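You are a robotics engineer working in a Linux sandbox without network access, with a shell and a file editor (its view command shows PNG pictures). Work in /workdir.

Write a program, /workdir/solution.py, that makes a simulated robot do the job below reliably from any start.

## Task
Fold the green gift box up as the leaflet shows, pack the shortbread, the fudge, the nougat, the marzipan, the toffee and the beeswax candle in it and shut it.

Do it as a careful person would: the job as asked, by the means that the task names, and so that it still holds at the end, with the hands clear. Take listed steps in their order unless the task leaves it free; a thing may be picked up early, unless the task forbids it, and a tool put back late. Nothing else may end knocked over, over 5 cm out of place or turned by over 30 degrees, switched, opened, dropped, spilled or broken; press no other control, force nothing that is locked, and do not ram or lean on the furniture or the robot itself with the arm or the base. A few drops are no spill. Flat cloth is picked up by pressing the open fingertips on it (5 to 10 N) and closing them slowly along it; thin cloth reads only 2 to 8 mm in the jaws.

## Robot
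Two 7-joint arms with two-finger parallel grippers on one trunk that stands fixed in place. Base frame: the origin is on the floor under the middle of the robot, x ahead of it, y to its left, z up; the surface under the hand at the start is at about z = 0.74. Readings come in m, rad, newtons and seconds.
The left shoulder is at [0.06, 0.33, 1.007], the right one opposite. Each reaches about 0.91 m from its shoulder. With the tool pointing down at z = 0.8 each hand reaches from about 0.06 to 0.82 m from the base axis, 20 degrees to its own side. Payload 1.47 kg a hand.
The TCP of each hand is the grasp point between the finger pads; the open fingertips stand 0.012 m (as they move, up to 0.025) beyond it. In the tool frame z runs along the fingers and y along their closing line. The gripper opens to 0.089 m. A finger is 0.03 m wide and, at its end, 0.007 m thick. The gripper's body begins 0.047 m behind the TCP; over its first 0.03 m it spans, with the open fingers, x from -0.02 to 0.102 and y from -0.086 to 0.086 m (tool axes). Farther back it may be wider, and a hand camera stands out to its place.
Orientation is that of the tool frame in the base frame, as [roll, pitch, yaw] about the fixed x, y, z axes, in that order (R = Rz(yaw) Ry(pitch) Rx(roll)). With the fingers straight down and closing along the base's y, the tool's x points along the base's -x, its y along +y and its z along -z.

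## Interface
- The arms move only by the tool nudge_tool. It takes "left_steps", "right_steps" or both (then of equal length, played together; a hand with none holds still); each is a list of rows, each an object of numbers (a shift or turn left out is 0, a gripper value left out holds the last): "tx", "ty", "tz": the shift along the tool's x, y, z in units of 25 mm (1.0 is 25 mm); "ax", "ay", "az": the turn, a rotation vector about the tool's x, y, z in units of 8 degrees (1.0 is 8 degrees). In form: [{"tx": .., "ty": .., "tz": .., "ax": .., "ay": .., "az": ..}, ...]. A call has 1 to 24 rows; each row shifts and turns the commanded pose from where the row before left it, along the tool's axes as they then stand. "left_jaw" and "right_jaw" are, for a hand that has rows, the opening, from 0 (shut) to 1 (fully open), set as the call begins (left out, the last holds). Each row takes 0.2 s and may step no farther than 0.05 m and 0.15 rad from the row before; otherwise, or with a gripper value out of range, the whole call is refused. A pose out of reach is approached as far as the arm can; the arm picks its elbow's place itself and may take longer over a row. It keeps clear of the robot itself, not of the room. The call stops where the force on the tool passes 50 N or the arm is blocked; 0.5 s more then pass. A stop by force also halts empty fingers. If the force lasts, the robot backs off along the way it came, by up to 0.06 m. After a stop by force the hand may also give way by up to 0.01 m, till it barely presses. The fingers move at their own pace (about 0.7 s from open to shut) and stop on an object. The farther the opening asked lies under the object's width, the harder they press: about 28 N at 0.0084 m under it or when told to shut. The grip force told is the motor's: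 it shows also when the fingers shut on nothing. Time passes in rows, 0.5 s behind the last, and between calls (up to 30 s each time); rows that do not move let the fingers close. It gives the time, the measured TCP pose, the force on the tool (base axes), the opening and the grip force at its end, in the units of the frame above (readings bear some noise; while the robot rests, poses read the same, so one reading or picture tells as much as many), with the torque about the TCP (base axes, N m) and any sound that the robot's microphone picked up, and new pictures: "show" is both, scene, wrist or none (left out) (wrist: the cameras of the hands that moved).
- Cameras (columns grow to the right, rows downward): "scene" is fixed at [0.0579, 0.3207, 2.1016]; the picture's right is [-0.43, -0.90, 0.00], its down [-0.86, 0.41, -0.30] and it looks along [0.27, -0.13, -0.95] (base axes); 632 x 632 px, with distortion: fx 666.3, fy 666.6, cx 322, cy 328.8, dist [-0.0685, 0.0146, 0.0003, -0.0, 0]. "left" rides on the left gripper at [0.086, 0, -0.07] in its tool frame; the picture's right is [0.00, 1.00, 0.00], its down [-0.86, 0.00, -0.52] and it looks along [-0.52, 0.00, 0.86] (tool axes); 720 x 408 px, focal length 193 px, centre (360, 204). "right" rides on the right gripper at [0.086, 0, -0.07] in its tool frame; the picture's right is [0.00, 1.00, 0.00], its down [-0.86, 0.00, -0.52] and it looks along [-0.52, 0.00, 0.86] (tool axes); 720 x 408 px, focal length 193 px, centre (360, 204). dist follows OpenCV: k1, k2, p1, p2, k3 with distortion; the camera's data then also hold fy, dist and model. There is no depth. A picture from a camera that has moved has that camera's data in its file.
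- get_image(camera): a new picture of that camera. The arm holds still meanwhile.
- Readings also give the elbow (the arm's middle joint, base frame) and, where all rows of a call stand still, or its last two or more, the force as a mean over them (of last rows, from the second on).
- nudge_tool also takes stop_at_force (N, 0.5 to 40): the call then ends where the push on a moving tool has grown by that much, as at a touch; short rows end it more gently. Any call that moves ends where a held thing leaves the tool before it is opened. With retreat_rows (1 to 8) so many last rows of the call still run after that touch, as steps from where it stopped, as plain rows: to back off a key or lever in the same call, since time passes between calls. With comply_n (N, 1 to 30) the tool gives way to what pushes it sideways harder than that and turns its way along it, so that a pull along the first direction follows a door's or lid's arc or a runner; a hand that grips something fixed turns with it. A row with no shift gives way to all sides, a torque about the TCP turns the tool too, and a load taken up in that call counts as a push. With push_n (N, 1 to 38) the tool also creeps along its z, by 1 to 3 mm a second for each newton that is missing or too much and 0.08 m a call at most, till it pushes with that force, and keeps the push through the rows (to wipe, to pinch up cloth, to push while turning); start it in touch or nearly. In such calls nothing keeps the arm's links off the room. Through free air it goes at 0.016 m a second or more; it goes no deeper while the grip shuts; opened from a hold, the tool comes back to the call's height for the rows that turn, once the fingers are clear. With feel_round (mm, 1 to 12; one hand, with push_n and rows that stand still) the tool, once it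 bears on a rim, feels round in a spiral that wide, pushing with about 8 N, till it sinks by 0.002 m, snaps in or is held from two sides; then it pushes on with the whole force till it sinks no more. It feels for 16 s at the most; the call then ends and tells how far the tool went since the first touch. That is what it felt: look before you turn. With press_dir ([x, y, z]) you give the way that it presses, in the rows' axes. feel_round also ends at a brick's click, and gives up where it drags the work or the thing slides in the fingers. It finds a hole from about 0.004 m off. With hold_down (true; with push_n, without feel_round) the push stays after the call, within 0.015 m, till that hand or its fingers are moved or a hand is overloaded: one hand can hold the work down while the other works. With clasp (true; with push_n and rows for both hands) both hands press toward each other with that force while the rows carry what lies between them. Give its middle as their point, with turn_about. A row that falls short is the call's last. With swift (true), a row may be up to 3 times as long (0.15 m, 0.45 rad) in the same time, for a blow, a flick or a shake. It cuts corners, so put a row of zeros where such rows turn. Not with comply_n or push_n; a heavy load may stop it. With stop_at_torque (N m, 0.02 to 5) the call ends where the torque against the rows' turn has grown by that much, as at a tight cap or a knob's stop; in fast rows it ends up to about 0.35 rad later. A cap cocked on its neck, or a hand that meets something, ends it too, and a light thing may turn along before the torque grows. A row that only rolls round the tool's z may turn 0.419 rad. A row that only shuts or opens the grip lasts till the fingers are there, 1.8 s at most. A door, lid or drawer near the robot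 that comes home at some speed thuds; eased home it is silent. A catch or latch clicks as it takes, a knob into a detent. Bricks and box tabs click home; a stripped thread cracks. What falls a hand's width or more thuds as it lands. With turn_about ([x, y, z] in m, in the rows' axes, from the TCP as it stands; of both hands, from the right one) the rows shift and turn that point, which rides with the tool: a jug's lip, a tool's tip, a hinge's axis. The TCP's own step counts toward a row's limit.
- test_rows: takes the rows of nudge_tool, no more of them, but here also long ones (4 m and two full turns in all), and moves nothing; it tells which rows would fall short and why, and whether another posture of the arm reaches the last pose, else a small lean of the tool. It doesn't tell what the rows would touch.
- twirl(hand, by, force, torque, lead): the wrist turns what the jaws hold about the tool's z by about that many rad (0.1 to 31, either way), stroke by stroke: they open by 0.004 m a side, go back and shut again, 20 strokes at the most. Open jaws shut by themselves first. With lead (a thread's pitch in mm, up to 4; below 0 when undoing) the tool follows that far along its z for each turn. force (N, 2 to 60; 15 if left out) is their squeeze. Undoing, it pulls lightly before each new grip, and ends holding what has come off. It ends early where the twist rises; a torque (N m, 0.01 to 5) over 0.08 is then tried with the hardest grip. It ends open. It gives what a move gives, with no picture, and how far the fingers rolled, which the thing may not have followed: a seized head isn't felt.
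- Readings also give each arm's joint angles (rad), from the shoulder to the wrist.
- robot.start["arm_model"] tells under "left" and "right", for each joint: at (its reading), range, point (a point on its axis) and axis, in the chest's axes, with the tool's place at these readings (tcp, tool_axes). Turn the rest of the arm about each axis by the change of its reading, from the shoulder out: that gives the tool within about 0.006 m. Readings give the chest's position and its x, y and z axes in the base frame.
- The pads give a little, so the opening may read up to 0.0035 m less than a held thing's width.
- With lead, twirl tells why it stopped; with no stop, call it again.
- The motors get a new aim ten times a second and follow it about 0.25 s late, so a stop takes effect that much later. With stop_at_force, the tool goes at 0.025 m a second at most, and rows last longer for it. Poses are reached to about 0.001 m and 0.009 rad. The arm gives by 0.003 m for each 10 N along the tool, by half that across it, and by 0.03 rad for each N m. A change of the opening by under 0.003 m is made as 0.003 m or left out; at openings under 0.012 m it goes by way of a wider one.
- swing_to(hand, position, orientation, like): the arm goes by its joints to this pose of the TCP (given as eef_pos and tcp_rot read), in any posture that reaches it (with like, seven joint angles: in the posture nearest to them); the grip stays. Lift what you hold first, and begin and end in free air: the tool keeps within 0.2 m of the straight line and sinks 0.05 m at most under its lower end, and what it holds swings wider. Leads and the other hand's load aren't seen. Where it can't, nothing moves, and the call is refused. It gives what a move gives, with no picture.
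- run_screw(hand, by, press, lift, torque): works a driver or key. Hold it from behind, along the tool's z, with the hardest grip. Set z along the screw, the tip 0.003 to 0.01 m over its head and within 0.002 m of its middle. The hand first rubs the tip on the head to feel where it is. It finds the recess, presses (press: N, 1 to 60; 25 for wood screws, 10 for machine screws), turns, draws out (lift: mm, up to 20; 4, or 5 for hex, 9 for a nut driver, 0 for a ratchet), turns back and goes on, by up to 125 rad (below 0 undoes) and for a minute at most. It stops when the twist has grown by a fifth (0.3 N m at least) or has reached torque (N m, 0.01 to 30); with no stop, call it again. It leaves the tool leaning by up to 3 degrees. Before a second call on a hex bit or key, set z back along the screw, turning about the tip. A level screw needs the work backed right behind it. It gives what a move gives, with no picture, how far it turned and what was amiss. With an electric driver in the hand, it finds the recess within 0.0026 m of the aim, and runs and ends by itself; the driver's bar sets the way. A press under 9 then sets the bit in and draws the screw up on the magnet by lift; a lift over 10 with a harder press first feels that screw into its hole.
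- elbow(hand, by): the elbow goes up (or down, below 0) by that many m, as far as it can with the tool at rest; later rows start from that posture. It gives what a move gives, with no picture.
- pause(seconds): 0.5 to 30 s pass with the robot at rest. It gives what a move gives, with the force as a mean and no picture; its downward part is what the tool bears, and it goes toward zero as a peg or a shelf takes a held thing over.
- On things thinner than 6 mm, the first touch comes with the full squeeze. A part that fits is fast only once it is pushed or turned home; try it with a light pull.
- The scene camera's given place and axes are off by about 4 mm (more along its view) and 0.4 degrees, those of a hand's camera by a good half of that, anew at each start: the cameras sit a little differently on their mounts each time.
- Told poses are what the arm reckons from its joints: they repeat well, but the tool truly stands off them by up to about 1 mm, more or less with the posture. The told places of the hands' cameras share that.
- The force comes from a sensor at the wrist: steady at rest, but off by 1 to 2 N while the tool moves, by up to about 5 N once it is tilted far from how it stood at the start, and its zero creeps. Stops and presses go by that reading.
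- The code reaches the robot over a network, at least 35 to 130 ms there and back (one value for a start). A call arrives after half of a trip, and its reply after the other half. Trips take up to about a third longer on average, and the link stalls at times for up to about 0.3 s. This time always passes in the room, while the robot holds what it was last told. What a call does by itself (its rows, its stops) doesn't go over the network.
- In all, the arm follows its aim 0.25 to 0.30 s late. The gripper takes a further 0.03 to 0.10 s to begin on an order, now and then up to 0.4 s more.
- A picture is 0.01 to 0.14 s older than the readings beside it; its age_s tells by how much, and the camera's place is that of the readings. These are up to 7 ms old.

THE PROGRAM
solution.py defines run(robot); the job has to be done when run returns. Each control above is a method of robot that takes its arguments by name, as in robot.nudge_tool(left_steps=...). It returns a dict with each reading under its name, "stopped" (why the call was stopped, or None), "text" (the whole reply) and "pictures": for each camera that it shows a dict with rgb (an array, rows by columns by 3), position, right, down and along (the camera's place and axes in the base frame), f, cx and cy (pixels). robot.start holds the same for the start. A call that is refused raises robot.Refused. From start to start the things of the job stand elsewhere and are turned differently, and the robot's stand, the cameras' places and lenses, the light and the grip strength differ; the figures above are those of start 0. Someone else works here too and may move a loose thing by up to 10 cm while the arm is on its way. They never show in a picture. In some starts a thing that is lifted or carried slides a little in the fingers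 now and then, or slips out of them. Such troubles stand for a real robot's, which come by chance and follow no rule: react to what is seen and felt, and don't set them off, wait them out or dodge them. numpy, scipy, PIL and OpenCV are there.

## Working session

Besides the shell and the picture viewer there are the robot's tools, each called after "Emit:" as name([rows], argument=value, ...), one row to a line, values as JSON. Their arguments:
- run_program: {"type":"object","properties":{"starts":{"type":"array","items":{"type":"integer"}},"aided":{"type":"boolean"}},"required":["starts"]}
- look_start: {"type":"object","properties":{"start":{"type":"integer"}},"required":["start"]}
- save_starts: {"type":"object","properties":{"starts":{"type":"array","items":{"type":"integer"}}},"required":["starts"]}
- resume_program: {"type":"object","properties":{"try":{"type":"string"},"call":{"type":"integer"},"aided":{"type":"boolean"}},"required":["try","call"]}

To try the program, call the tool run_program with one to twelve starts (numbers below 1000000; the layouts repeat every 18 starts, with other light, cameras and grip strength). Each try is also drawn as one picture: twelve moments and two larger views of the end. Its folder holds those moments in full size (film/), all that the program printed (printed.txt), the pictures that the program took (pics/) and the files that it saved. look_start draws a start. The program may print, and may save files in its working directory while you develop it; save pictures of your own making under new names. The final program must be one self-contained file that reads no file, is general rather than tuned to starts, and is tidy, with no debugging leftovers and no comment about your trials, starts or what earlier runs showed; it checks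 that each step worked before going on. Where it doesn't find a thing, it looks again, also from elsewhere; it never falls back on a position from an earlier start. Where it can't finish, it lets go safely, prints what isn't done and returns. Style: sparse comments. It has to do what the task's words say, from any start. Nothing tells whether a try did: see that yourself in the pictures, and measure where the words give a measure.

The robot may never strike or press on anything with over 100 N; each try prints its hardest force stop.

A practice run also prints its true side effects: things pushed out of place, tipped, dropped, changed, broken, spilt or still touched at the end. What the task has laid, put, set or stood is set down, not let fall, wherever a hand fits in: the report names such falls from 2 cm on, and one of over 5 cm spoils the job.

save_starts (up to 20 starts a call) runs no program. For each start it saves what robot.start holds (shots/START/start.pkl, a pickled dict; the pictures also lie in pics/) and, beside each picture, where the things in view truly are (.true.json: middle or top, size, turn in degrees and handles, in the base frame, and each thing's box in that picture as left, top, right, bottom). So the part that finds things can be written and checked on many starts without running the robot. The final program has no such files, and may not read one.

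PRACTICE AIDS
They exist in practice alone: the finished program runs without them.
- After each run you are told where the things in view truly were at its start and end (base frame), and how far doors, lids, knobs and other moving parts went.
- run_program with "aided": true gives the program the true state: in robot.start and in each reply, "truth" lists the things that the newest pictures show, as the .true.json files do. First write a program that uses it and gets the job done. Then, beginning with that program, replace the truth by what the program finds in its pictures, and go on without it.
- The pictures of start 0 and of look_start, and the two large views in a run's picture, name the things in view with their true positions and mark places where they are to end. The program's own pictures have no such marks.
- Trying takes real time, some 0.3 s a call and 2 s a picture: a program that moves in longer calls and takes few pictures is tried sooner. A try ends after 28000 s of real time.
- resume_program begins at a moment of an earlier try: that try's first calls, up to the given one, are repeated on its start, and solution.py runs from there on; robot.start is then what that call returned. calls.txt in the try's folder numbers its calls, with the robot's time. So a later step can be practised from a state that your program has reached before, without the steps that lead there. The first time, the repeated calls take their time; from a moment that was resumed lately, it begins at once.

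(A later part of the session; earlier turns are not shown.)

```bash
cd /workdir && sed -n 860,1260p solution.py
```

```text
        """Find the blank, learn how the hand cameras sit, and map the table around it."""
        g, eyes, box = self.g, self.eyes, self.box
        first, waiting = eyes.views(self.robot.start), [L, R]
        g.move({h: [(np.maximum(p, V(-9, -9, 1.07)), M)] for h, (p, M) in g.cmd.items()})
        for h, y in ((L, 0.32), (R, -0.22), (L, 0.36), (R, -0.26)):
            if h in waiting and g.swing(h, (V(0.46, y, 1.07), ori(90 if h == L else 285))):
                waiting.remove(h)
        if waiting:
            raise Failed('the arms cannot take up their posture')
        views = self.pictures()
        box.state[:3] = 0.47, 0.17, 0
        box.state = eyes.fit(eyes.search(views + first, 0.27, 60), views)
        self.find_things(THINGS, views[1:])
        g.fence = eyes.back_line(views + first, self.things)
        # The leaflet behind the blank leans well back; what stands beside it may be nearly upright.
        g.slopes = np.interp(g.fence[:, 1] - (self.centre + self.axes @ V(0, 0.066, 0))[1], (-0.13, -0.11), (0.14, 0.5))
        for _ in range(3):
            views = []
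            for turn, height in ((45, 0.2), (-35, 0.16)):
                self.look_down(L, self.centre + self.axes @ V(0, 0.13, 0), height, turn)
                self.look_down(R, self.centre + self.axes @ V(0, -0.09, 0), height, -turn)
                views += self.pictures()
                self.find_things(THINGS.keys() - self.things.keys(), views[-1:])
            box.state = eyes.fit(eyes.search(views[2:], 0.15, 30), views, calibrate=True)
            self.last_seen = box.state.copy()
            if all(eyes.fits(box.state, [view]) for view in views):
                return
        raise Failed('the flat box is not found')

    def gauge(self, h, spot):
        """Press on the flat card to learn by how much a hand's told height is off."""
        turns = [(ori(t + (90 if h == L else 270)), abs(t) / 600) for t in range(-90, 91, 30)]
        M = self.go([Way(h, 0, self.stance(spot, M), M, cost) for M, cost in turns]).detail
        self.confirm()
        self.hold(h, spot, M, 12)
        self.g.rise[h] += np.clip(CARD - 0.0002 - self.at(h)[2], -0.004, 0.004)
        self.g.sync(h)
        self.let_go()
        return True

    def find_things(self, names, views):
        for name in names:
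            thing = self.eyes.find(name, views, self.centre - V(0, 0.24, 0), 0.36, THINGS[name])
            if thing.score > 0.6:
                self.things[name] = thing

    def update(self, state):
        """Take the box to be in a new state; what is packed goes with it."""
        turn, inside = state[2] - self.box.state[2], {name: self.local(t.middle) for name, t in self.things.items() if self.packed(name)}
        self.box.state = state
        for name, p in inside.items():
            self.things[name] = self.things[name]._replace(middle=self.centre + self.axes @ p, yaw=self.things[name].yaw + turn)

    def see(self, *folded):
        """Look where the box is and how its creases stand; those named may be at any angle.
        Tells whether it has moved, or the hands had to move for a better view."""
        eyes, box = self.eyes, self.box
        for turn in (0, 40, -40, 80):
            views = self.pictures()
            state = eyes.track(box.state, views, folded)
            if not eyes.fits(state, views, 3.5):
                rocked, halves = box.state.copy(), [box.slot('base'), box.slot('back wall')]
                rocked[halves] = rocked[halves[::-1]]
                guesses = eyes.search(views, 0.14, 35), rocked, self.last_seen, np.r_[state[:3], self.last_seen[3:]]
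                state = max([state] + [eyes.track(guess, views, folded) for guess in guesses], key=lambda s: eyes.score(s, views) + 8 * (s is state))
            doubt = False
            if box.locked and not self.sprung():
                sprung = state.copy()
                sprung[[box.slot(name) for name in SPRUNG]] = list(SPRUNG.values())
                state = max(state, eyes.track(sprung, views, ()), key=lambda s: eyes.score(s, views) + 16 * (s is state))
                doubt = turn == 0 and state[box.slot('front wall')] < 70
            if eyes.fits(state, views) and not doubt:
                moved = turn != 0 or (np.abs(state - box.state)[:3] > (0.012, 0.012, 4)).any()
                self.update(state)
                self.last_seen = state.copy()
                if moved:
                    self.let_go()
                return moved
            folded = box.names
            self.let_go()
            for h, v in ((L, 0.13), (R, -0.1)):
                if h != self.g.carrying:
                    self.look_down(h, self.centre + V(0, v, 0), 0.24, turn)
        raise Failed('the box is not recognised')

    def stance(self, spot, M):
        pose = self.P(spot, M, lowest(M))
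        return [raised(pose, 0.06), pose]

    def stances(self, spots):
        turns = ((0, 0), (0, -35), (0, 35), (60, -35), (-60, 35), (60, 0), (-60, 0), (90, -70), (-90, 70))
        return {h: [((*spot, CARD), ori(to + cam, lean, to + off)) for lean in (25, 33) for cam, off in turns for spot in spots[h]]
                for h, to in ((L, 90), (R, 270)) if h in spots}

    def pair(self, ways, stances):
        """The best pair of a way to work and a stance for the other hand, with the moves that lead there."""
        g, rated, pairs = self.g, {}, []
        self.take_stock()
        for h in {OTHER[way.hand] for way in ways}:
            options = [(s, 0.15 + 0.002 * i) for i, s in enumerate(stances[h])]
            if self.held and self.held[0] == h and any(self.held[1] == s[0] for s in stances[h]):
                options.append((self.held[1:], 0))
            rated[h] = [(s, cost) + g.glance(h, self.stance(*s)[1:], 0) for s, cost in options]
        for way in self.weigh(ways):
            score, body = g.glance(way.hand, way.keys, way.jaw, folding=True)
            mine = [(min(score, steady, segment_gaps(body, other).min() / 0.025), cost, s)
                    for s, cost, steady, other in rated[OTHER[way.hand]] if min(score, steady) > 0.1]
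            pairs += sorted(((hope - cost - way.cost, cost, way, s) for hope, cost, s in mine if hope > 0), key=lambda x: -x[0])[:5]
        best = -9, None
        for hope, cost, way, s in sorted(pairs, key=lambda x: -x[0])[:30]:
            if hope < best[0] + 0.1:
                break
            holder, stance = OTHER[way.hand], self.stance(*s)
            work = [(holder, stance, 0)] * (cost > 0) + [(way.hand, way.keys, way.jaw)]
            score, moves, state = g.plan([(h, poses[0], w) for h, poses, w in work],
                                         self.held[0] if cost and self.held else None, None if cost else holder)
            for h, poses, w in work:
                if score > 0:
                    more, state = g.rate(h, poses, w, state, folding=h != holder)
                    score = min(score, more)
            if score > 0.15 and score - cost - way.cost > best[0]:
                best = score - cost - way.cost, way, s, cost > 0, moves
        if best[1] is None:
            raise Stopped('the arms cannot reach this fold')
        return best[1:]

    def arrange(self, ways, stances, force=23):
        """Take one hand to its work and hold the box down with the other."""
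        way, stance, anew, moves = self.pair(ways, stances)
        self.chosen = way
        if anew:
            self.let_go()
        self.g.travel(moves)
        self.confirm()
        self.hold(OTHER[way.hand], *stance, force)
        if anew:
            self.confirm()
        return way

    def confirm(self):
        if self.see() or self.sprung():
            raise Stopped('the box has moved or sprung open')

    def sprung(self):
        return self.box.locked and self.box['front wall'] < 70

    def hold(self, h, spot, M, force):
        g, pose = self.g, self.stance(spot, M)[1]
        # An arm that gives by much more than this counts as blocked.
        force = min(force, 0.033 / np.linalg.norm(g.loaded(h, pose, UP, lowest(M))[0] - pose[0]))
        if not self.held:
            g.move({h: [raised(pose, 0.04)] + landing(raised(pose, 0.006))})
            g.tare(h)
            g.move({h: [pose, g.loaded(h, pose, force * UP, lowest(M))]}, step=0.005)
        self.held = h, spot, M
        for _ in range(3):
            lack = force - g.wrench(h)[2]
            if abs(lack) < 4:
                return
            g.move({h: [g.loaded(h, g.cmd[h], lack * UP, lowest(M))]}, step=0.005)
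        raise Stopped('the box cannot be held down')

    def let_go(self):
        if self.held:
            h, self.held = self.held[0], None
            pose = self.g.pose(h)
            self.g.move({h: [pose, raised(pose, 0.004), raised(pose, 0.06)]})

    def holds(self, h, force=2.5):
        return self.g.last[h + '_finger_force'] > force and self.g.width(h) > 0.012

    def back_off(self):
        """Set down what is carried, open the fingers and lift both hands off the work."""
        g, h = self.g, self.g.carrying
        if h and self.holds(h):
            g.move({h: [g.shifted(h, (0.007 - self.at(h)[2]) * UP)]}, step=0.01, stop_at_force=5)
        g.carrying = self.held = None
        for h in (R, L):
            pose, w = g.pose(h), g.width(h)
            p, M = raised(pose, np.clip(0.13 - self.at(h)[2], 0.01, 0.1))
            g.move({h: [pose] * 3 + [(p, M), (0.9 * p + 0.1 * g.park(h)[0], M)]}, step=0.015, jaw={h: np.clip(w + 0.015, 0.04, WMAX) * (w > 0.002)})

    def berth(self, wish):
        """The place (x, y, yaw) nearest to wish that the box can be slid to with room to work around it."""
        start, rim = self.box.state[:3], self.local(self.box.outline()[::2])

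        def gaps(place):
            P = rim @ rot(UP, place[2]).T + V(*place[:2], TABLE)
            things = [t.beside(P).min() for name, t in self.things.items() if not self.packed(name)]
            return V(min(things, default=1), (self.g.back(P[:, 1]) - P[:, 0]).min())

        def cost(place):
            lack = np.maximum(0, (0.024, 0.05) - gaps(place)) / 0.012
            return (((place - wish) / (0.1, 0.1, 15)) ** 2).sum() + lack @ lack + np.abs(place - start) @ (4, 4, 0.02)

        depth, least = max(0.262, self.g.back(start[1]) - start[0]), np.minimum(gaps(start) - 0.001, 0.006)
        places = [start + (x, y, yaw) for x in np.linspace(-0.08, 0.08, 17) for y in np.linspace(-0.135, 0.06, 14) for yaw in range(-24, 25, 4)]
        for place in sorted((p for p in places if self.g.back(start[1]) - p[0] <= depth + 1e-6), key=cost):
            if all((gaps(start + t * (place - start)) >= least).all() for t in (0.2, 0.4, 0.6, 0.8, 1)):
                return place

    def packed(self, name):
        return name in self.things and (np.abs(self.local(self.things[name].middle)[:2]) < (0.08, 0.055)).all()

    def moor(self):
        """Bring the box to a good place to work at, unless it still lies where it was last brought to."""
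        box = self.box
        wall = next((name for name in MOORINGS if box[name] > 74 and box['base'] + box['lid'] < 12), None)
        if wall and (np.abs(box.state[:3] - self.moored.get(wall, np.inf)) > (0.03, 0.04, 10)).any():
            try:
                self.slide(*MOORINGS[wall])
            finally:
                self.moored = {wall: box.state[:3].copy()}

    def slide(self, p, along, wish):
        """Pinch an upright wall at p and slide the box over the table towards the place wished for."""
        g, shift = self.g, self.berth(wish) - self.box.state[:3]
        if (np.abs(shift) < (0.008, 0.02, 5)).all():
            return

        def poses(M, part):
            turns = [(t * V(*shift[:2], 0), rot(UP, t * shift[2])) for t in np.linspace(0, part, 5)]
            return [self.P(d @ self.axes + turn @ p, turn @ M) for d, turn in turns]

        self.let_go()
        turns = [(ori(cam, lean, to), lean / 100) for cam in (along, along + 180) for lean, to in ((0, 0), (12, along), (12, along + 180))]
        way = self.go([Way(h, 0.04, [raised(poses(M, part)[0], 0.045)] + poses(M, part), (M, part), cost + 0.8 * (1 - part) + 0.1 * (h == L))
                       for h in (L, R) for M, cost in turns for part in (1, 0.5)])
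        self.confirm()
        h, path = way.hand, poses(*way.detail)
        g.move({h: [raised(path[0], 0.035), path[0]]}, step=0.02)
        g.grip(h, 0)
        g.move({h: path[1:]}, step=0.012)
        g.grip(h, 0.04)
        g.move({h: [raised(path[-1], 0.06)]})
        self.update(np.r_[self.box.state[:3] + way.detail[1] * shift, self.box.state[3:]])
        self.confirm()


# A point of the crease, the azimuth in which the flap lies from it, its length, and how far it is folded over.
# The tuck is creased only lightly: its spring is what keeps the lid shut.
FLAPS = {'near side': (V(-HALF_U, -0.005, 0), 180, 0.049, 169), 'far side': (V(HALF_U, 0.005, 0), 0, 0.049, 169),
         'near wing': (V(-0.0925, 0.205, 0), 180, 0.04, 169), 'far wing': (V(0.0925, 0.205, 0), 0, 0.04, 169),
         'inner wall': (V(0, -0.128, 0), 270, 0.05, 140), 'tuck': (V(0, 0.269, 0), 90, 0.041, 100)}
SLOTS = {'shortbread': (-0.052, 0.028), 'fudge': (0.002, 0.033), 'nougat': (0.052, 0.027),
         'marzipan': (0.003, -0.03), 'toffee': (-0.0505, -0.032), 'beeswax candle': (0.0535, -0.032)}
FRONT, BACK = V(0, -HALF_V, CARD / 2), V(0, HALF_V, CARD / 2)
GAPE = 0.055


def flap_turn(out, cam, skew, tilt):
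    return rot(az(out), skew) @ ori(cam, tilt, out)


def pad(M, out, w=GAPE):
    """The lower corner of the pad that lies towards azimuth out."""
    return V(lowest(M)[0], np.sign(M[:, 1] @ az(out)) * w / 2, tip_ext(w))


class Job(Bench):
    def expect(self, angles):
        for name, angle in angles.items():
            for full in self.box.names:
                if full.endswith(name):
                    self.box[full] = angle

    def until(self, what, step, *args):
        """Repeat a step till it reports that it has worked."""
        mishap, self.spoilt = None, []
        for attempt in range(8):
            try:
                self.doing = what
                if mishap:
                    self.back_off()
                    self.see(*self.creases)
                    if attempt in (2, 5):
                        self.moored.clear()
                if self.sprung():
                    self.box.locked = False
                    self.until('locking the front wall again', self.roll)
                self.doing, mishap = what, None
                self.moor()
                if step(*args):
                    return
            except Stopped as why:
                mishap = why
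                self.spoilt.append(self.chosen)
        raise Failed(mishap or 'repeating it does not help')

    def check(self, angles):
        """Look at the creases in work, which should now stand at about these angles."""
        self.expect(angles)
        self.see(*self.creases)

    def make_room(self, h, edge, out, M):
        """Come down over a flap and push aside what lies so close to its edge that a finger would land on it."""
        path = [self.P(edge + d * az(out) + 0.006 * UP, M, pad(M, out)) for d in (-0.011, 0.012)]
        finger = self.centre + self.axes @ (edge + 0.013 * az(out))
        if any(thing.beside(finger) < 0.025 for thing in self.things.values()):
            self.g.move({h: landing(path[0])}, step=0.025)
            self.g.move({h: path[1:]}, step=0.003)

    def lift_edge(self, h, hinge, out, length, M, rest, force=15):
        """Bear on a flap's cut edge with one pad and take it up along its arc. Returns where its crease was felt."""
        g, o, tip = self.g, az(out), pad(M, out)
        inward = lambda a: (M.T @ -radial(out, a)).tolist()

        def arc(goal, rows):
            d = self.at(h, touch) - hinge
            now = np.degrees(np.arctan2(d[2], o @ d))
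            load = lambda a: self.axes @ (radial(out, a) * force - radial(out, a + 90) * 4 * np.clip((a - rest) / 15, 0, 1))
            path = [g.loaded(h, self.P(hinge + length * radial(out, a), M, touch), load(a), touch)[0] for a in np.linspace(now, goal, rows + 1)]
            g.move({h: [g.shifted(h, x - path[0]) for x in path[1:]]}, push_n=force, press_dir=inward((now + goal) / 2 - 5))

        # The fingertip has to brush the table, but not to catch on it where the flap ends at the table's edge.
        for dip in (0.0009, 0.002, -0.0005, 0.003, -0.0013):
            touch = tip - V(0, 0, length * np.sin(D(rest)))
            g.move({h: landing(self.P(hinge + o * (length + 0.004) + 0.005 * UP, M, tip))}, step=0.025)
            g.tare(h)
            p = hinge + o * (length * np.cos(D(rest)) + 0.004) - (dip + np.clip(self.at(h, tip)[2] - 0.0053, -0.004, 0.001)) * UP
            g.move({h: [self.P(p, M, tip), self.P(p - 0.007 * o, M, tip)]}, step=0.003)
            g.move({h: [g.shifted(h, 0.0003 * k * UP) for k in range(1, 4)]}, push_n=force + 1, press_dir=inward(rest))
            if self.force(h) @ o > 0.4 * force:
                hinge = hinge + o * np.clip(o @ (self.at(h, touch) - hinge) - length + 0.002, -0.003, 0.003) * (rest == 0)
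                arc(42, 5)
            bears = self.force(h) @ radial(out, 42) > 0.4 * force and self.at(h, touch)[2] > 0.015
            if bears:
                arc(72, 3)
            p, high = self.at(h, tip), length + 0.012
            g.move({h: [self.P(x, M, tip) for x in (p, V(*p[:2], high) + 0.01 * o, hinge + o * (length + 0.004) + high * UP)]}, step=0.015)
            if bears:
                break
            rest = max(rest, 3)
        return hinge

    def over(self, hinge, out, length, cam, skew, tilt, a):
        """The back of the shut fingers against a flap that stands at angle a."""
        M = flap_turn(out, cam, skew, np.interp(a, (40, 120), (3, tilt)))
        back = V(lowest(M)[0], -np.sign(M[:, 1] @ az(out)) * 0.007, TIP[2])
        return self.P(hinge + CARD / 2 * (UP + radial(out, a - 90)) + 0.675 * length * radial(out, a), M, back)

    def squash(self, hinge, out, length, cam, skew, tilt):
        M = flap_turn(out, cam, skew, min(tilt, 14))
        return [self.P(hinge + CARD / 2 * UP + r * length * radial(out, a) + n * radial(out, a - 90), M, lowest(M))
                for a, r, n in ((135, 0.65, 0.003), (150, 0.78, 0.0015), (160, 0.82, 0.0015), (169, 0.82, 0.0015))]

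    def flap(self, name, spots, least):
        """Fold a flap up and well over, as it springs back."""
        g, (hinge, out, length, most) = self.g, FLAPS[name]
        if self.box['back wall'] > 20:
            self.level('back wall')
        far, self.creases = 135 if most > 150 else most, [name] + [name[:-4] + ear for ear in ('front ear', 'back ear') if 'side' in name]
        edge, ways = hinge + az(out) * length, []
        for skew, tilt, h, cam in product((0, 12, -12, 24, -24), (25, 13), [OTHER[h] for h in spots], (out + 90, out - 90)):
            M, how = flap_turn(out, cam, skew, 7), (hinge, out, length, cam, skew, tilt)
            keys = [self.P(p, M, pad(M, out)) for p in (edge + 0.06 * UP, edge + 0.004 * az(out), hinge + length * radial(out, 85))]
            keys += [self.over(*how, a) for a in (90, far)] + self.squash(*how)[-1:] * (most > 150)
            ways.append(Way(h, GAPE, keys, how[3:], (abs(skew) + 25 - tilt) / 60 + 0.02 * ((az(cam)[1] > 0.5) == (h == R))))
        way = self.arrange(ways, self.stances(spots), 31)
        h, (cam, skew, tilt) = way.hand, way.detail
        if self.box[name] < 25:
            self.make_room(h, edge, out, flap_turn(out, cam, skew, 7))
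            hinge = self.lift_edge(h, hinge, out, length, flap_turn(out, cam, skew, 7), max(0, self.box[name] - 3))
        M, p, how = flap_turn(out, cam, skew, 3), hinge + az(out) * (length + 0.008), (hinge, out, length, cam, skew, tilt)
        beside = self.P(p + 0.01 * UP, M, V(lowest(M)[0], 0, TIP[2]))
        g.move({h: [self.P(p + (length + 0.011) * UP, M)] * 2 + landing(beside)}, jaw={h: 0}, step=0.02)
        g.move({h: [self.over(*how, a) for a in np.linspace(27, far, 8)]}, step=0.012)
        if most > 150:
            g.move({h: self.squash(*how)}, step=0.005)
        g.wait(2 if most > 150 else 0.5)
        back = [self.over(*how, a) for a in np.linspace(far - 20, 62, 5)]
        g.move({h: back + [raised(back[-1], 0.045)] * 2}, step=0.015)
        self.check({name: 66, 'wall top': 6} if name == 'inner wall' else dict(zip(self.creases, (0.53 * most, -37, -37))))
        return self.box[name] > least

    def ear_pose(self, su, sv, M, a):
        e = V(-su * np.sin(D(a)), sv * np.cos(D(a)), 0)
        n = V(-su * np.cos(D(a)), -sv * np.sin(D(a)), 0)
        stand = CARD / 2 + 0.015 * abs(M[:, 0] @ n) + 0.007 * abs(M[:, 1] @ n) + max(0, -0.022 * M[:, 2] @ n)
        slant = np.interp(a, (-58, -35), (0.004, 0))
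        z = np.interp(a, (40, 100), (0.007, 0.019)) + (M @ (TIP - lowest(M)))[2]
        return self.P(V(su * HALF_U, sv * 0.0733, z) + 0.04 * e - (stand + slant) * n, M)

    def ear(self, su, sv):
        """Sweep an ear round; low down, so that the side does not give way instead."""
        end, out = 'far' if su > 0 else 'near', 90 - 90 * su
        # A back ear that springs back much beyond square digs into the back wall as that rises.
        most = 174 if sv > 0 else 163
        name = f"{end} {'back' if sv > 0 else 'front'} ear"
        self.creases = name, end + ' side'
        ways = []
        for (h, own), to in product(((L, 90), (R, 270)), [out + su * sv * t for t in (0, 35, 70, -30)]):
            for cam, lean in [(own + t, 10) for t in (0, 45, -45, 90, -90)] + [(to + t, 20) for t in (180, 0, 150, 210)]:
                M = ori(cam, lean, to)
                keys = [self.ear_pose(su, sv, M, a) for a in (-58, -20, 20, 60, 110, most)]
                cost = lean / 200 + 0.05 * (1 - az(cam) @ az(own)) + 0.1 * (1 - az(to) @ az(out + su * sv * 15))
                ways.append(Way(h, 0, [raised(keys[0], 0.06)] + keys + [raised(keys[3], 0.065)], M, cost))
        way = self.arrange(ways, self.stances({L: [(0, 0.05), (0.045, 0.02), (0.04, 0.15)], R: [(0, -0.05), (-0.035, -0.02), (-0.06, -0.115)]}))
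        g, h, at = self.g, way.hand, lambda a: self.ear_pose(su, sv, way.detail, a)
        g.move({h: landing(at(-58))}, step=0.025)
        g.move({h: [at(a) for a in np.linspace(-38, most, 11)] + [at(most)] * 2}, step=0.018)
```

```bash
cd /workdir && sed -n 1260,1631p solution.py
```

```text
        g.move({h: [at(a) for a in np.linspace(-38, most, 11)] + [at(most)] * 2}, step=0.018)
        g.move({h: [at(a) for a in (140, 115, 90, 72)] + [raised(at(72), 0.06)] * 2}, step=0.02)
        self.check({name: 82, end + ' side': self.box[end + ' side'] - 5})
        return self.box[name] > 68

    def front_wall(self):
        """Take the front wall by its creased inner wall and stand it up."""
        g, box, self.creases = self.g, self.box, ('front wall', 'inner wall')
        first = min(box['front wall'], 60)
        slope = np.clip(first + box['wall top'] + box['inner wall'], 75, 100)

        def grasp(cam, skew, a, r=0.025):
            b = np.interp(a, (first, 91), (slope, 90))
            return self.P(FRONT + 0.0515 * radial(270, a) + r * radial(270, b), flap_turn(270, cam, skew, 90 - b))

        ways = [Way(R, 0.045, [grasp(cam, skew, first, 0.07), grasp(cam, skew, first), grasp(cam, skew, 91)], (cam, skew), abs(skew) / 60)
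                for skew in (0, -10, -20, 10) for cam in (0, 180)]
        cam, skew = self.arrange(ways, self.stances({L: [(0, 0.05)]})).detail
        g.move({R: [grasp(cam, skew, first)]}, step=0.02)
        g.grip(R, 0)
        g.move({R: [grasp(cam, skew, a) for a in np.linspace(first, 91, 8)[1:]]}, step=0.008)
        g.wait(2)
        M = flap_turn(270, cam, skew, 0)
        g.move({R: [g.cmd[R], self.P(V(0, -0.095, 0.08), M), self.P(V(0, -0.105, 0.115), M)]}, jaw={R: 0.05}, step=0.012)
        self.check({'front wall': 46, 'wall top': 6, 'inner wall': 30})
        return box['front wall'] > 30

    def roll(self):
        """One finger rolls the inner wall over the front ears and down; the other keeps the front wall upright."""
        if any(map(self.packed, THINGS)):
            raise Failed('the packed things are in the way')
        if self.box['base'] > 8:
            self.level('base')
        g, box, w, self.creases = self.g, self.box, 0.043, ('front wall', 'inner wall')
        approach = (-0.145, 0.115, 20), (-0.14, 0.072, 30), (-0.118, 0.072, 35), (-0.092, 0.078, 38), (-0.062, 0.076, 40)
        if sum(box[name] for name in SPRUNG) > 132:
            approach = (-0.12, 0.115, 20), (-0.1, 0.06, 38), (-0.08, 0.058, 40), (-0.066, 0.059, 40), (-0.054, 0.063, 40)

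        def path(cam, skew):
            turns = [(V(0, v, z), flap_turn(270, cam, skew, tilt)) for v, z, tilt in approach + (
                (-0.0425, 0.065, 34), (-0.0405, 0.052, 25), (-0.046, 0.038, 11), (-0.053, 0.0305, 0))]
            return [self.P(p, M, pad(M, 90, w) * (0, 1, 1)) for p, M in turns]

        ways = [Way(R, w, path(cam, skew), (cam, skew), abs(skew) / 60) for skew in (0, -10, -20, 10) for cam in (0, 180)]
        cam, skew = self.arrange(ways, self.stances({L: [(0, 0.05)]})).detail
        M, way = flap_turn(270, cam, skew, 0), path(cam, skew)
        g.move({R: way[:2]})
        g.move({R: way[2:5]}, step=0.008)
        # The crease yields slowly; till it has, the fingertip gives way instead.
        for ease in [[]] + [way[7:3:-1]] * 3:
            g.move({R: ease + way[5:6]}, step=0.008)
            g.move({R: way[6:]}, step=0.002)
            if self.at(R, pad(M, 90, w) * (0, 1, 1))[2] < 0.0365:
                break
        for v, z, jaw in ((-0.069, 0.026, 0.03), (-0.0705, 0.022, 0.021), (-0.0725, 0.02, 0.013), (-0.0734, 0.02, 0)):
            self.straddle(V(0, v, z), M, jaw)
        latched = g.width(R) < 0.022 and self.latch(M, ori(cam, 12, 180))
        g.grip(R, 0.04)
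        g.move({R: [g.shifted(R, 0.085 * UP)] * 2})
        self.check(LOCKED if latched else dict(zip(LOCKED, (51, 8, 61, 82, 85))))
        box.locked = bool(box['front wall'] > 80 and box['wall top'] + box['inner wall'] > 150)
        if box.locked:
            self.expect(LOCKED)
        return box.locked

    def straddle(self, p, M, jaw):
        self.g.move({R: [self.P(p, M, V(0, 0, tip_ext(jaw)))] * 3}, jaw={R: jaw}, step=0.01)
        return self.g.last['text'].count('click')

    def latch(self, upright, M):
        """The right hand squeezes the double wall at its foot again and again while the left bears on its top, till the tabs click."""
        g = self.g
        self.straddle(V(0, -0.069, 0.022), upright, 0.02)
        for v, jaw in ((-0.069, 0.02), (-0.0725, 0), (-0.0725, 0.0125)):
            self.straddle(V(-0.05, v, 0.011), M, jaw)
        self.let_go()
        self.expect({'front wall': 90, 'wall top': 55, 'inner wall': 121, 'front ear': 90, 'side': 88})
        views = self.pictures()
        state = self.eyes.track(self.box.state, views, ())
        self.box.state = state
        poses = [self.P(V(0.08, -0.0715, 0.05), N, lowest(N))
                 for N in (ori(to + cam, lean, to) for to, lean, cam in product((10, 30, 55, 80), (25, 33), (0, 60, -60, 90, -90)))]
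        pose = self.go([Way(L, 0, [raised(p, 0.03), p], p, 0.01 * i) for i, p in enumerate(poses)], R).detail
        g.move({L: landing(raised(pose, 0.008))})
        g.tare(L)
        clicks = 0
        for down, inward in ((0.003, 0.001), (0.008, 0.003), (0.012, 0.005), (0.015, 0.006), (0.018, 0.007), (0.021, 0.008)):
            g.move({L: [(pose[0] + self.axes @ V(0, inward, -down), pose[1])]}, step=0.003)
            clicks += g.last['text'].count('click')
            if g.wrench(L)[2] > 31:
                break
        for _ in range(6):
            done = clicks > 1
            clicks += self.straddle(V(-0.05, -0.0715, 0.011), M, 0.016) + self.straddle(V(-0.05, -0.073, 0.011), M, 0)
            if done:
                break
        self.straddle(V(-0.05, -0.0725, 0.011), M, 0.016)
        borne = g.wrench(L)[2] > 15
        g.move({L: [pose, raised(pose, 0.05)]})
        return clicks > 0 or borne

    def back_wall(self):
        """Crease the back wall by tipping the tray up over it; the tray stays tipped and the lid flat."""
        for su, name in ((-1, 'near back ear'), (1, 'far back ear')):
            if self.box[name] < 76:
                self.until('folding an ear again', self.ear, su, 1)
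        if self.box['back wall'] > 20:
            self.level('back wall')
        g, box, corner, self.creases = self.g, self.box, V(-0.015, 0, TIP[2]), ('base', 'back wall')
        first = box['base'] + box['back wall']
        first *= first > 8

        def at(M, a, gap=0):
            heel = max(0, -0.03 * M[:, 0] @ radial(270, a))
            return self.P(BACK + (0.1551 + heel + gap) * radial(270, a) + 0.033 * radial(270, a + 90), M, corner)

        turns = [(ori(270, lean, 270), cost) for lean, cost in ((20, 0), (12, 0.2), (28, 0.2))]
        ways = [Way(R, 0, [raised(at(M, 0, 0.008), 0.05)] + [at(M, a) for a in (0, 30, 60, 93)], M, cost) for M, cost in turns]
        stances = [((0, 0.112, CARD), ori(90 + cam, 33, 90 + off)) for cam, off in ((0, 0), (0, 20), (0, -20), (30, 0), (-30, 0))]
        M = self.arrange(ways, {L: stances}, 28).detail
        bear = lambda a: g.loaded(R, at(M, a), self.axes @ radial(270, a) * 9, corner)
        g.move({R: [at(M, first, 0.008), at(M, first, 0.002)]}, step=0.02)
        g.move({R: [bear(first)]}, step=0.003)
        g.move({R: [bear(a) for a in np.linspace(first, 91, 20)]})
        g.wait(2)
        g.move({R: [at(M, a, -0.001) for a in (80, 65, 50)] + [at(M, 45, 0.02)] + [raised(at(M, 45, 0.02), 0.04)] * 2}, step=0.02)
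        self.check({'base': 38, 'back wall': 0})
        return box['base'] > 25

    def level(self, half):
        """Press the lid or the tray on to the table, so that the other rises. The tray is pressed on its double wall, which seats that."""
        g, self.creases, tray = self.g, ('base', 'back wall'), half == 'base'
        h, out, far, high, force = (R, 270, 0.1503, 0.0494, 36 if self.box.locked else 5) if tray else (L, 90, 0.125, 0.0015, 5)
        self.withdraw(OTHER[h])
        at = lambda M, a, gap=0: self.P(BACK + far * radial(out, a) + (high + gap) * radial(out, a + 90), M)
        turns = [(ori(out + cam, lean, out), lean / 30 + abs(cam) / 900) for lean in (0, 8, 16) for cam in (0, -45, 45)]
        tipped, bend = self.box[half], self.box['base'] + self.box['back wall']
        M = self.go([Way(h, 0, [at(M, tipped, 0.03), at(M, tipped * (not tray))], M, cost) for M, cost in turns]).detail
        self.confirm()
        g.move({h: [at(M, a, 0.005) for a in np.linspace(tipped, 0, 5)]}, step=0.012)
        g.move({h: [at(M, 0), g.loaded(h, at(M, 0, -0.001), force * UP, TIP)]}, step=0.004)
        g.move({h: [at(M, 0)] + [at(M, 0, 0.06)] * 2})
        self.check({'base': bend * (not tray), 'back wall': bend * tray})
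        return self.box[half] < 8 and self.box['front wall'] > 80

    def grasps(self, name, views, bumps):
        """Ways to take a thing from where it lies to its slot. Where no view shows the table through it, space may be taken up."""
        g, thing, slot, ways = self.g, self.things[name], self.slot(name), []
        solid = np.vstack([self.box.outline()] + [t.outline() for other, t in self.things.items() if other != name])
        solid = np.vstack([solid - dz * UP for dz in (0, 0.02, 0.04)])
        solid = solid[solid[:, 2] > TABLE + 0.006]
        around = thing.middle + np.mgrid[-0.12:0.121:0.008, -0.12:0.121:0.008, 0.012:0.11:0.012].reshape(3, 1, -1).T
        unseen = around[~np.any([view.clear(around) for view in views], 0) & (thing.beside(around) > 0.008)]
        for turn, shift in product(range(0, 360, 30 if thing.round else 90), V(0, 1, -1) * (0.005 if thing.round else 0.01)):
            lengthwise, cam = turn % 180 == 90 and not thing.round, thing.yaw + turn
            size = thing.size[0 if lengthwise else 1]
            for lean, to in ((0, 0), (12, cam), (12, cam + 180), (20, cam + 180), (10, cam + 90), (10, cam - 90)):
                def over(target, way):
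                    M = ori(way, lean, to + way - cam)
                    p = target.middle + shift * az(way) - M @ V(0, 0, tip_ext(size))
                    return V(*p[:2], target.middle[2] + 0.0025 - M[2] @ lowest(M, size)), M

                pick = over(thing, cam)
                gap = beside_gripper(pick, size, solid).min()
                w = size + np.clip(gap, 0.007, 0.018)
                cost = (0.1 * lengthwise + 12 * abs(shift) + lean / 100 + abs(pick[1][2, 1]) + (max(0, 0.012 - gap) / 0.011) ** 2
                        + 0.12 * np.sqrt((beside_gripper(pick, w, unseen) < 0.003).sum()) + sum(0.8 * (pick[1][:, 1] @ y) ** 6 for y in bumps))
                for end in slot.yaw + V(180, 0) + 90 * lengthwise:
                    place = over(slot, end)
                    tight = 60 * max(0, 0.004 - beside_gripper(place, size, solid).min())
                    ways += [Way(h, w, [raised(pick, 0.065), pick], (size, place), cost + tight + extra - 0.04 * az(own) @ (az(cam) + az(end)))
                             for h, own, extra in ((R, 270, 0.08), (L, 90, 0.33))]
        rated = []
        for way in sorted(ways, key=lambda w: w.cost):
            if len(rated) == 40:
                break
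            score = g.glance(way.hand, way.keys, way.jaw)[0] > 0.1 and g.glance(way.hand, [raised(way.detail[1], 0.062), way.detail[1]], way.jaw)[0]
            if score > 0.15:
                twist = np.ptp([g.arm[way.hand].solve(pose, g.joints(way.hand))[6] for pose in (way.keys[0], raised(way.detail[1], 0.062))])
                rated.append(way._replace(cost=way.cost + 1 - score + 0.04 * twist))
        return rated

    def slot(self, name):
        return self.things[name]._replace(middle=self.centre + self.axes @ V(*SLOTS[name], CARD), yaw=self.box.state[2] + 90)

    def spot(self, name, views, expected, gap, span=0.025):
        """Look closely at a thing; tells whether it lies as expected."""
        thing = self.eyes.find(name, views, expected.middle, span, expected.size)
        if thing.score > 0.42:
            self.things[name] = thing
        return thing.score > 0.42 and thing.near(expected, gap)

    def seek(self, name):
        """Look down on where a thing was last, and if need be all over the table. Returns the views."""
        places, views = [self.centre + V(x, y, 0) for x, y in ((0, -0.25), (0, 0), (0.08, -0.4), (-0.1, -0.3))], []
        last = self.things.get(name)
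        for place in [last.middle] + places if last else places:
            for shift in (V(0, -0.03, 0), V(0.11, 0.05, 0)):
                self.look_down(R, place + shift, 0.19, -75)
                views += self.pictures([R])
            self.things.pop(name, None)
            self.find_things([other for other in THINGS if not self.packed(other)], views[-2:])
            if last and name not in self.things:
                self.spot(name, views[-2:], last, 0, 0.055)
            if name in self.things:
                return views
        raise Stopped(f'the {name} is not found')

    def pack(self, name, bumps, earlier=None):
        g, self.creases = self.g, ['back wall']
        views = earlier or self.seek(name)
        there = self.things[name].near(self.slot(name), 0.012)
        if there and (name != self.fallen or len(bumps) > 1):
            return True
        self.take_stock()
        planned, box, ways = self.things[name], self.box.state[:3].copy(), self.grasps(name, views, bumps)
        if self.packed(name) and not there and all(way.cost > 1.6 for way in ways):
            return self.drag(name) and name != self.fallen
        way = self.go(ways)
        h, (size, place), (p, M) = way.hand, way.detail, way.keys[1]
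        for height, step in ((0.028, 0.02), (0, 0.005)):
            if not self.packed(name) and not self.spot(name, self.pictures([h]), planned, 0.012):
                return self.things[name].size != planned.size and not earlier and self.pack(name, bumps, views)
            thing = self.things[name]
            turn = rot(UP, (thing.yaw - planned.yaw + 90) % 180 - 90)
            pose = V(*thing.middle[:2], TABLE + CARD * self.packed(name) + height) + turn @ (p - planned.middle), turn @ M
            if g.move({h: [pose] * 2}, step=step, stop_at_force=8):
                bumps.append(M[:, 1])
                # A thing that is hemmed in is taken with the very tips of the fingers, which are thinner.
                if len(bumps) < 3 or g.pose(h)[0][2] > p[2] + 0.01:
                    return False
        for w in np.arange(size - 0.005, 0.01, -0.005)[:4]:
            g.grip(h, w)
            if self.holds(h, 7):
                break
        else:
            raise Stopped('the fingers shut on nothing')
        g.carrying, self.fallen, size = h, name, g.width(h)
        del self.things[name]
        carried = (not g.move({h: [g.shifted(h, 0.065 * UP)]}, step=0.02) and self.holds(h)
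                   and self.go([Way(h, g.jaw[h], self.entry(place), None, 0)]) and self.holds(h) and self.set_down(h, place, box))
        g.carrying, self.fallen = None, None if carried else name
        g.grip(h, size + 0.009)
        p, M = g.cmd[h]
        g.move({h: [(V(*p[:2], TABLE + 0.11), M)] * 2}, step=0.02)
        self.things[name] = thing._replace(middle=V(*p[:2], TABLE))
        return carried and self.spot(name, self.pictures([h]), self.slot(name), 0.012)

    def drag(self, name):
        """Where the fingers have no room beside a thing in the tray, slide it to its slot with their tips on its top."""
        g, thing, slot = self.g, self.things[name], self.slot(name)
        turn = 0 if thing.round else (slot.yaw - thing.yaw + 90) % 180 - 90
        on = lambda t, cam, gap=0: (V(*t.middle[:2], TABLE + CARD + t.size[2] + TIP[2] + gap), ori(cam))
        way = self.go([Way(R, 0, [on(thing, cam, 0.06), on(thing, cam), on(slot, cam + turn), on(slot, cam + turn, 0.065)], None, 0.05 * az(cam)[1])
                       for cam in thing.yaw + V(0, 90, 180, 270)])
        if g.move({R: [raised(way.keys[1], 0.003)]}, step=0.01, stop_at_force=4):
            raise Stopped(f'the {name} does not lie flat')
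        g.move({R: [g.loaded(R, pose, 5 * UP, TIP) for pose in way.keys[1:3]]}, step=0.004)
        g.move({R: way.keys[2:3] * 2 + way.keys[3:] * 2}, step=0.02)
        return self.spot(name, self.pictures([R]), slot, 0.012)

    def entry(self, place):
        """The way in over the front wall. It sinks as soon as it can, so that a thing that slips has not far to fall."""
        (p, M), v = place, self.local(place[0] + place[1] @ TIP)[1]
        stages = [(-0.12, 0.062)] + [(min(v, -0.015), 0.062)] * 2 + [(v, 0.028)]
        return [(p + self.axes @ V(0, to - v, z), M) for to, z in stages]

    def set_down(self, h, place, box):
        g = self.g
        self.see()
        turn = rot(UP, self.box.state[2] - box[2])
        place = self.centre + turn @ (place[0] - V(*box[:2], TABLE)), turn @ place[1]
        if g.move({h: self.entry(place)}, step=0.03):
            return False
        # An early touch may be that of a finger on a wall.
        high, inward = 0.028, self.axes @ V(0, -0.005 * np.sign(self.at(h)[1]), 0)
        for p in (place[0], place[0] + inward):
            g.move({h: [(p + z * UP, place[1]) for z in (high, 0.008, 0.004, 0.002, 0)]}, step=0.004, stop_at_force=5)
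            high = g.pose(h)[0][2] - p[2]
            if high < 0.01:
                break
        return self.holds(h)

    def shut(self):
        """The left hand swings the lid over and cradles it while the right leads the tuck in behind the front wall."""
        g, w, self.creases = self.g, 0.085, ('back wall', 'lid', 'tuck')
        if self.closed():
            return True
        now = self.box['back wall'], min(self.box['lid'], 55)

        def behind(N, wall, lid, along, gap=0):
            p = BACK + 0.0483 * radial(90, wall) + along * radial(90, wall + lid) + (CARD / 2 + gap) * radial(90, wall + lid - 90)
            return self.P(p, N, V(0, -np.sign(N[1, 1]) * (w / 2 + 0.005), tip_ext(w)))

        def cradle(N, z, v=0.079):
            return self.P(V(0, v, z), N, V(0, np.sign(N[1, 1]) * w / 2, tip_ext(w)))

        def swing(N):
            stages = ((45, 1, 0.13, 0.012), (60, 4, 0.125, 0.004), (75, 8, 0.12), (90, 12, 0.11), (90, 25, 0.1), (90, 42, 0.09), (90, 55, 0.085))
            approach = [(*now, np.interp(sum(now), (60, 145), (along, 0.085)), gap) for along, gap in ((0.19, 0.05), (0.13, 0.03), (0.13, 0.025))]
            return [behind(N, *a) for a in approach + [s for s in stages if sum(s[:2]) > sum(now)]]

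        ways = [Way(L, w, [raised(swing(N)[0], 0.05)] + swing(N) + [cradle(N, 0.024)], N, 0) for N in (ori(0, 30, 90), ori(180, 30, 90))]
        N = self.arrange(ways, {R: [((0, -0.0974, 0.04), ori(270, 30, 270))]}, 11).detail
        g.move({L: swing(N)[:2]}, step=0.02)
        g.move({L: swing(N)[2:]}, step=0.012)
        g.move({L: [cradle(N, 0.052, 0.083), cradle(N, 0.041)]}, step=0.005)
        at = lambda v, z: self.P(V(0, v, z), ori(270, 8, 270), V(-0.015, 0, TIP[2]))
        (p, M), self.held = g.pose(R), None
        g.move({R: [(p + self.axes @ d, M) for d in (V(0, 0, 0), V(0, -0.004, 0.002), V(0, -0.025, 0.005))] + [at(-0.105, 0.085)]}, step=0.008)
        g.move({R: [at(-0.092, 0.083), at(-0.083, 0.068), at(-0.075, 0.06), at(-0.0625, 0.056)]}, step=0.005)
        g.move({L: [cradle(N, 0.024)]}, step=0.004)
        g.move({R: [at(-0.085, 0.056), at(-0.085, 0.095), at(-0.045, 0.095), at(-0.045, 0.075)]}, step=0.01)
        self.expect({'back wall': 88, 'lid': 91, 'tuck': 87, 'back ear': 90})
        g.move({R: [at(-0.045, 0.05)]}, step=0.002)
        g.move({L: [g.shifted(L, self.axes @ V(0, 0.02, 0.07))]}, step=0.015)
        g.move({R: [g.shifted(R, self.axes @ V(0, -0.04, 0.07))]}, step=0.015)
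        g.wait(3)
        self.see(*self.creases)
        return self.closed()

    def closed(self):
        return self.box['back wall'] + self.box['lid'] > 176

    def fold(self):
        base = {L: [(0.045, 0.02), (0, 0.05)], R: [(-0.035, -0.02), (0, -0.05)]}
        lid = {L: [(0, 0.2), (0.03, 0.2), (0.04, 0.24)], R: [(0, 0.17), (-0.03, 0.17), (0.03, 0.17)]}
        for h, spot in ((L, (0, 0.2, CARD)), (R, (-0.06, -0.11, CARD))):
            self.until('feeling for the card', self.gauge, h, spot)
        self.until('folding the near side', self.flap, 'near side', base, 78)
        self.until('folding the far side', self.flap, 'far side', base, 78)
        for su, sv in ((1, 1), (-1, 1), (-1, -1), (1, -1)):
            self.until('folding an ear', self.ear, su, sv)
        self.until('creasing the inner wall', self.flap, 'inner wall', {L: [(0, 0.05)]}, 45)
        self.until('raising the front wall', self.front_wall)
        self.until('locking the front wall', self.roll)
        self.until('seating the front wall', self.level, 'base')
        self.until('creasing the back wall', self.back_wall)
        for name, least in (('far wing', 84), ('near wing', 84), ('tuck', 30)):
            self.until(f'folding the {name}', self.flap, name, lid, least)
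        self.until('setting the tray down', self.level, 'base')

    def fill(self):
        missing = list(THINGS)
        for _ in range(3):
            for name in missing:
                self.until(f'packing the {name}', self.pack, name, [])
            self.look_down(R, self.centre + self.axes @ V(0, 0.06, 0), 0.17)
            views = self.pictures([R])
            missing = [name for name in THINGS if not self.spot(name, views, self.slot(name), 0.018)]
            if not missing:
                return
        raise Failed('not seen in the box: ' + ', '.join(missing))

    def withdraw(self, *hands):
        self.let_go()
        for h in hands:
            self.go([Way(h, self.g.jaw[h], [self.g.park(h)], None, 0)])


def run(robot):
    job = Job(robot)
    try:
        job.survey()
        job.fold()
        job.fill()
        job.until('shutting the lid', job.shut)
        job.withdraw(L, R)
    except (Failed, robot.Refused) as why:
        print(f'Not done: {job.doing} and all that follows ({why}).')
        with suppress(Failed, robot.Refused):
            job.back_off()
```

```bash
cd /workdir && cp solution.py /tmp/solution_082.py && cp -r src /tmp/src_082 && md5sum solution.py && ls runs | grep -E 'start3[0-9][0-9]$' | head
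```

```text
444b7561e5dde49f404d56dcc73fa66d  solution.py
```

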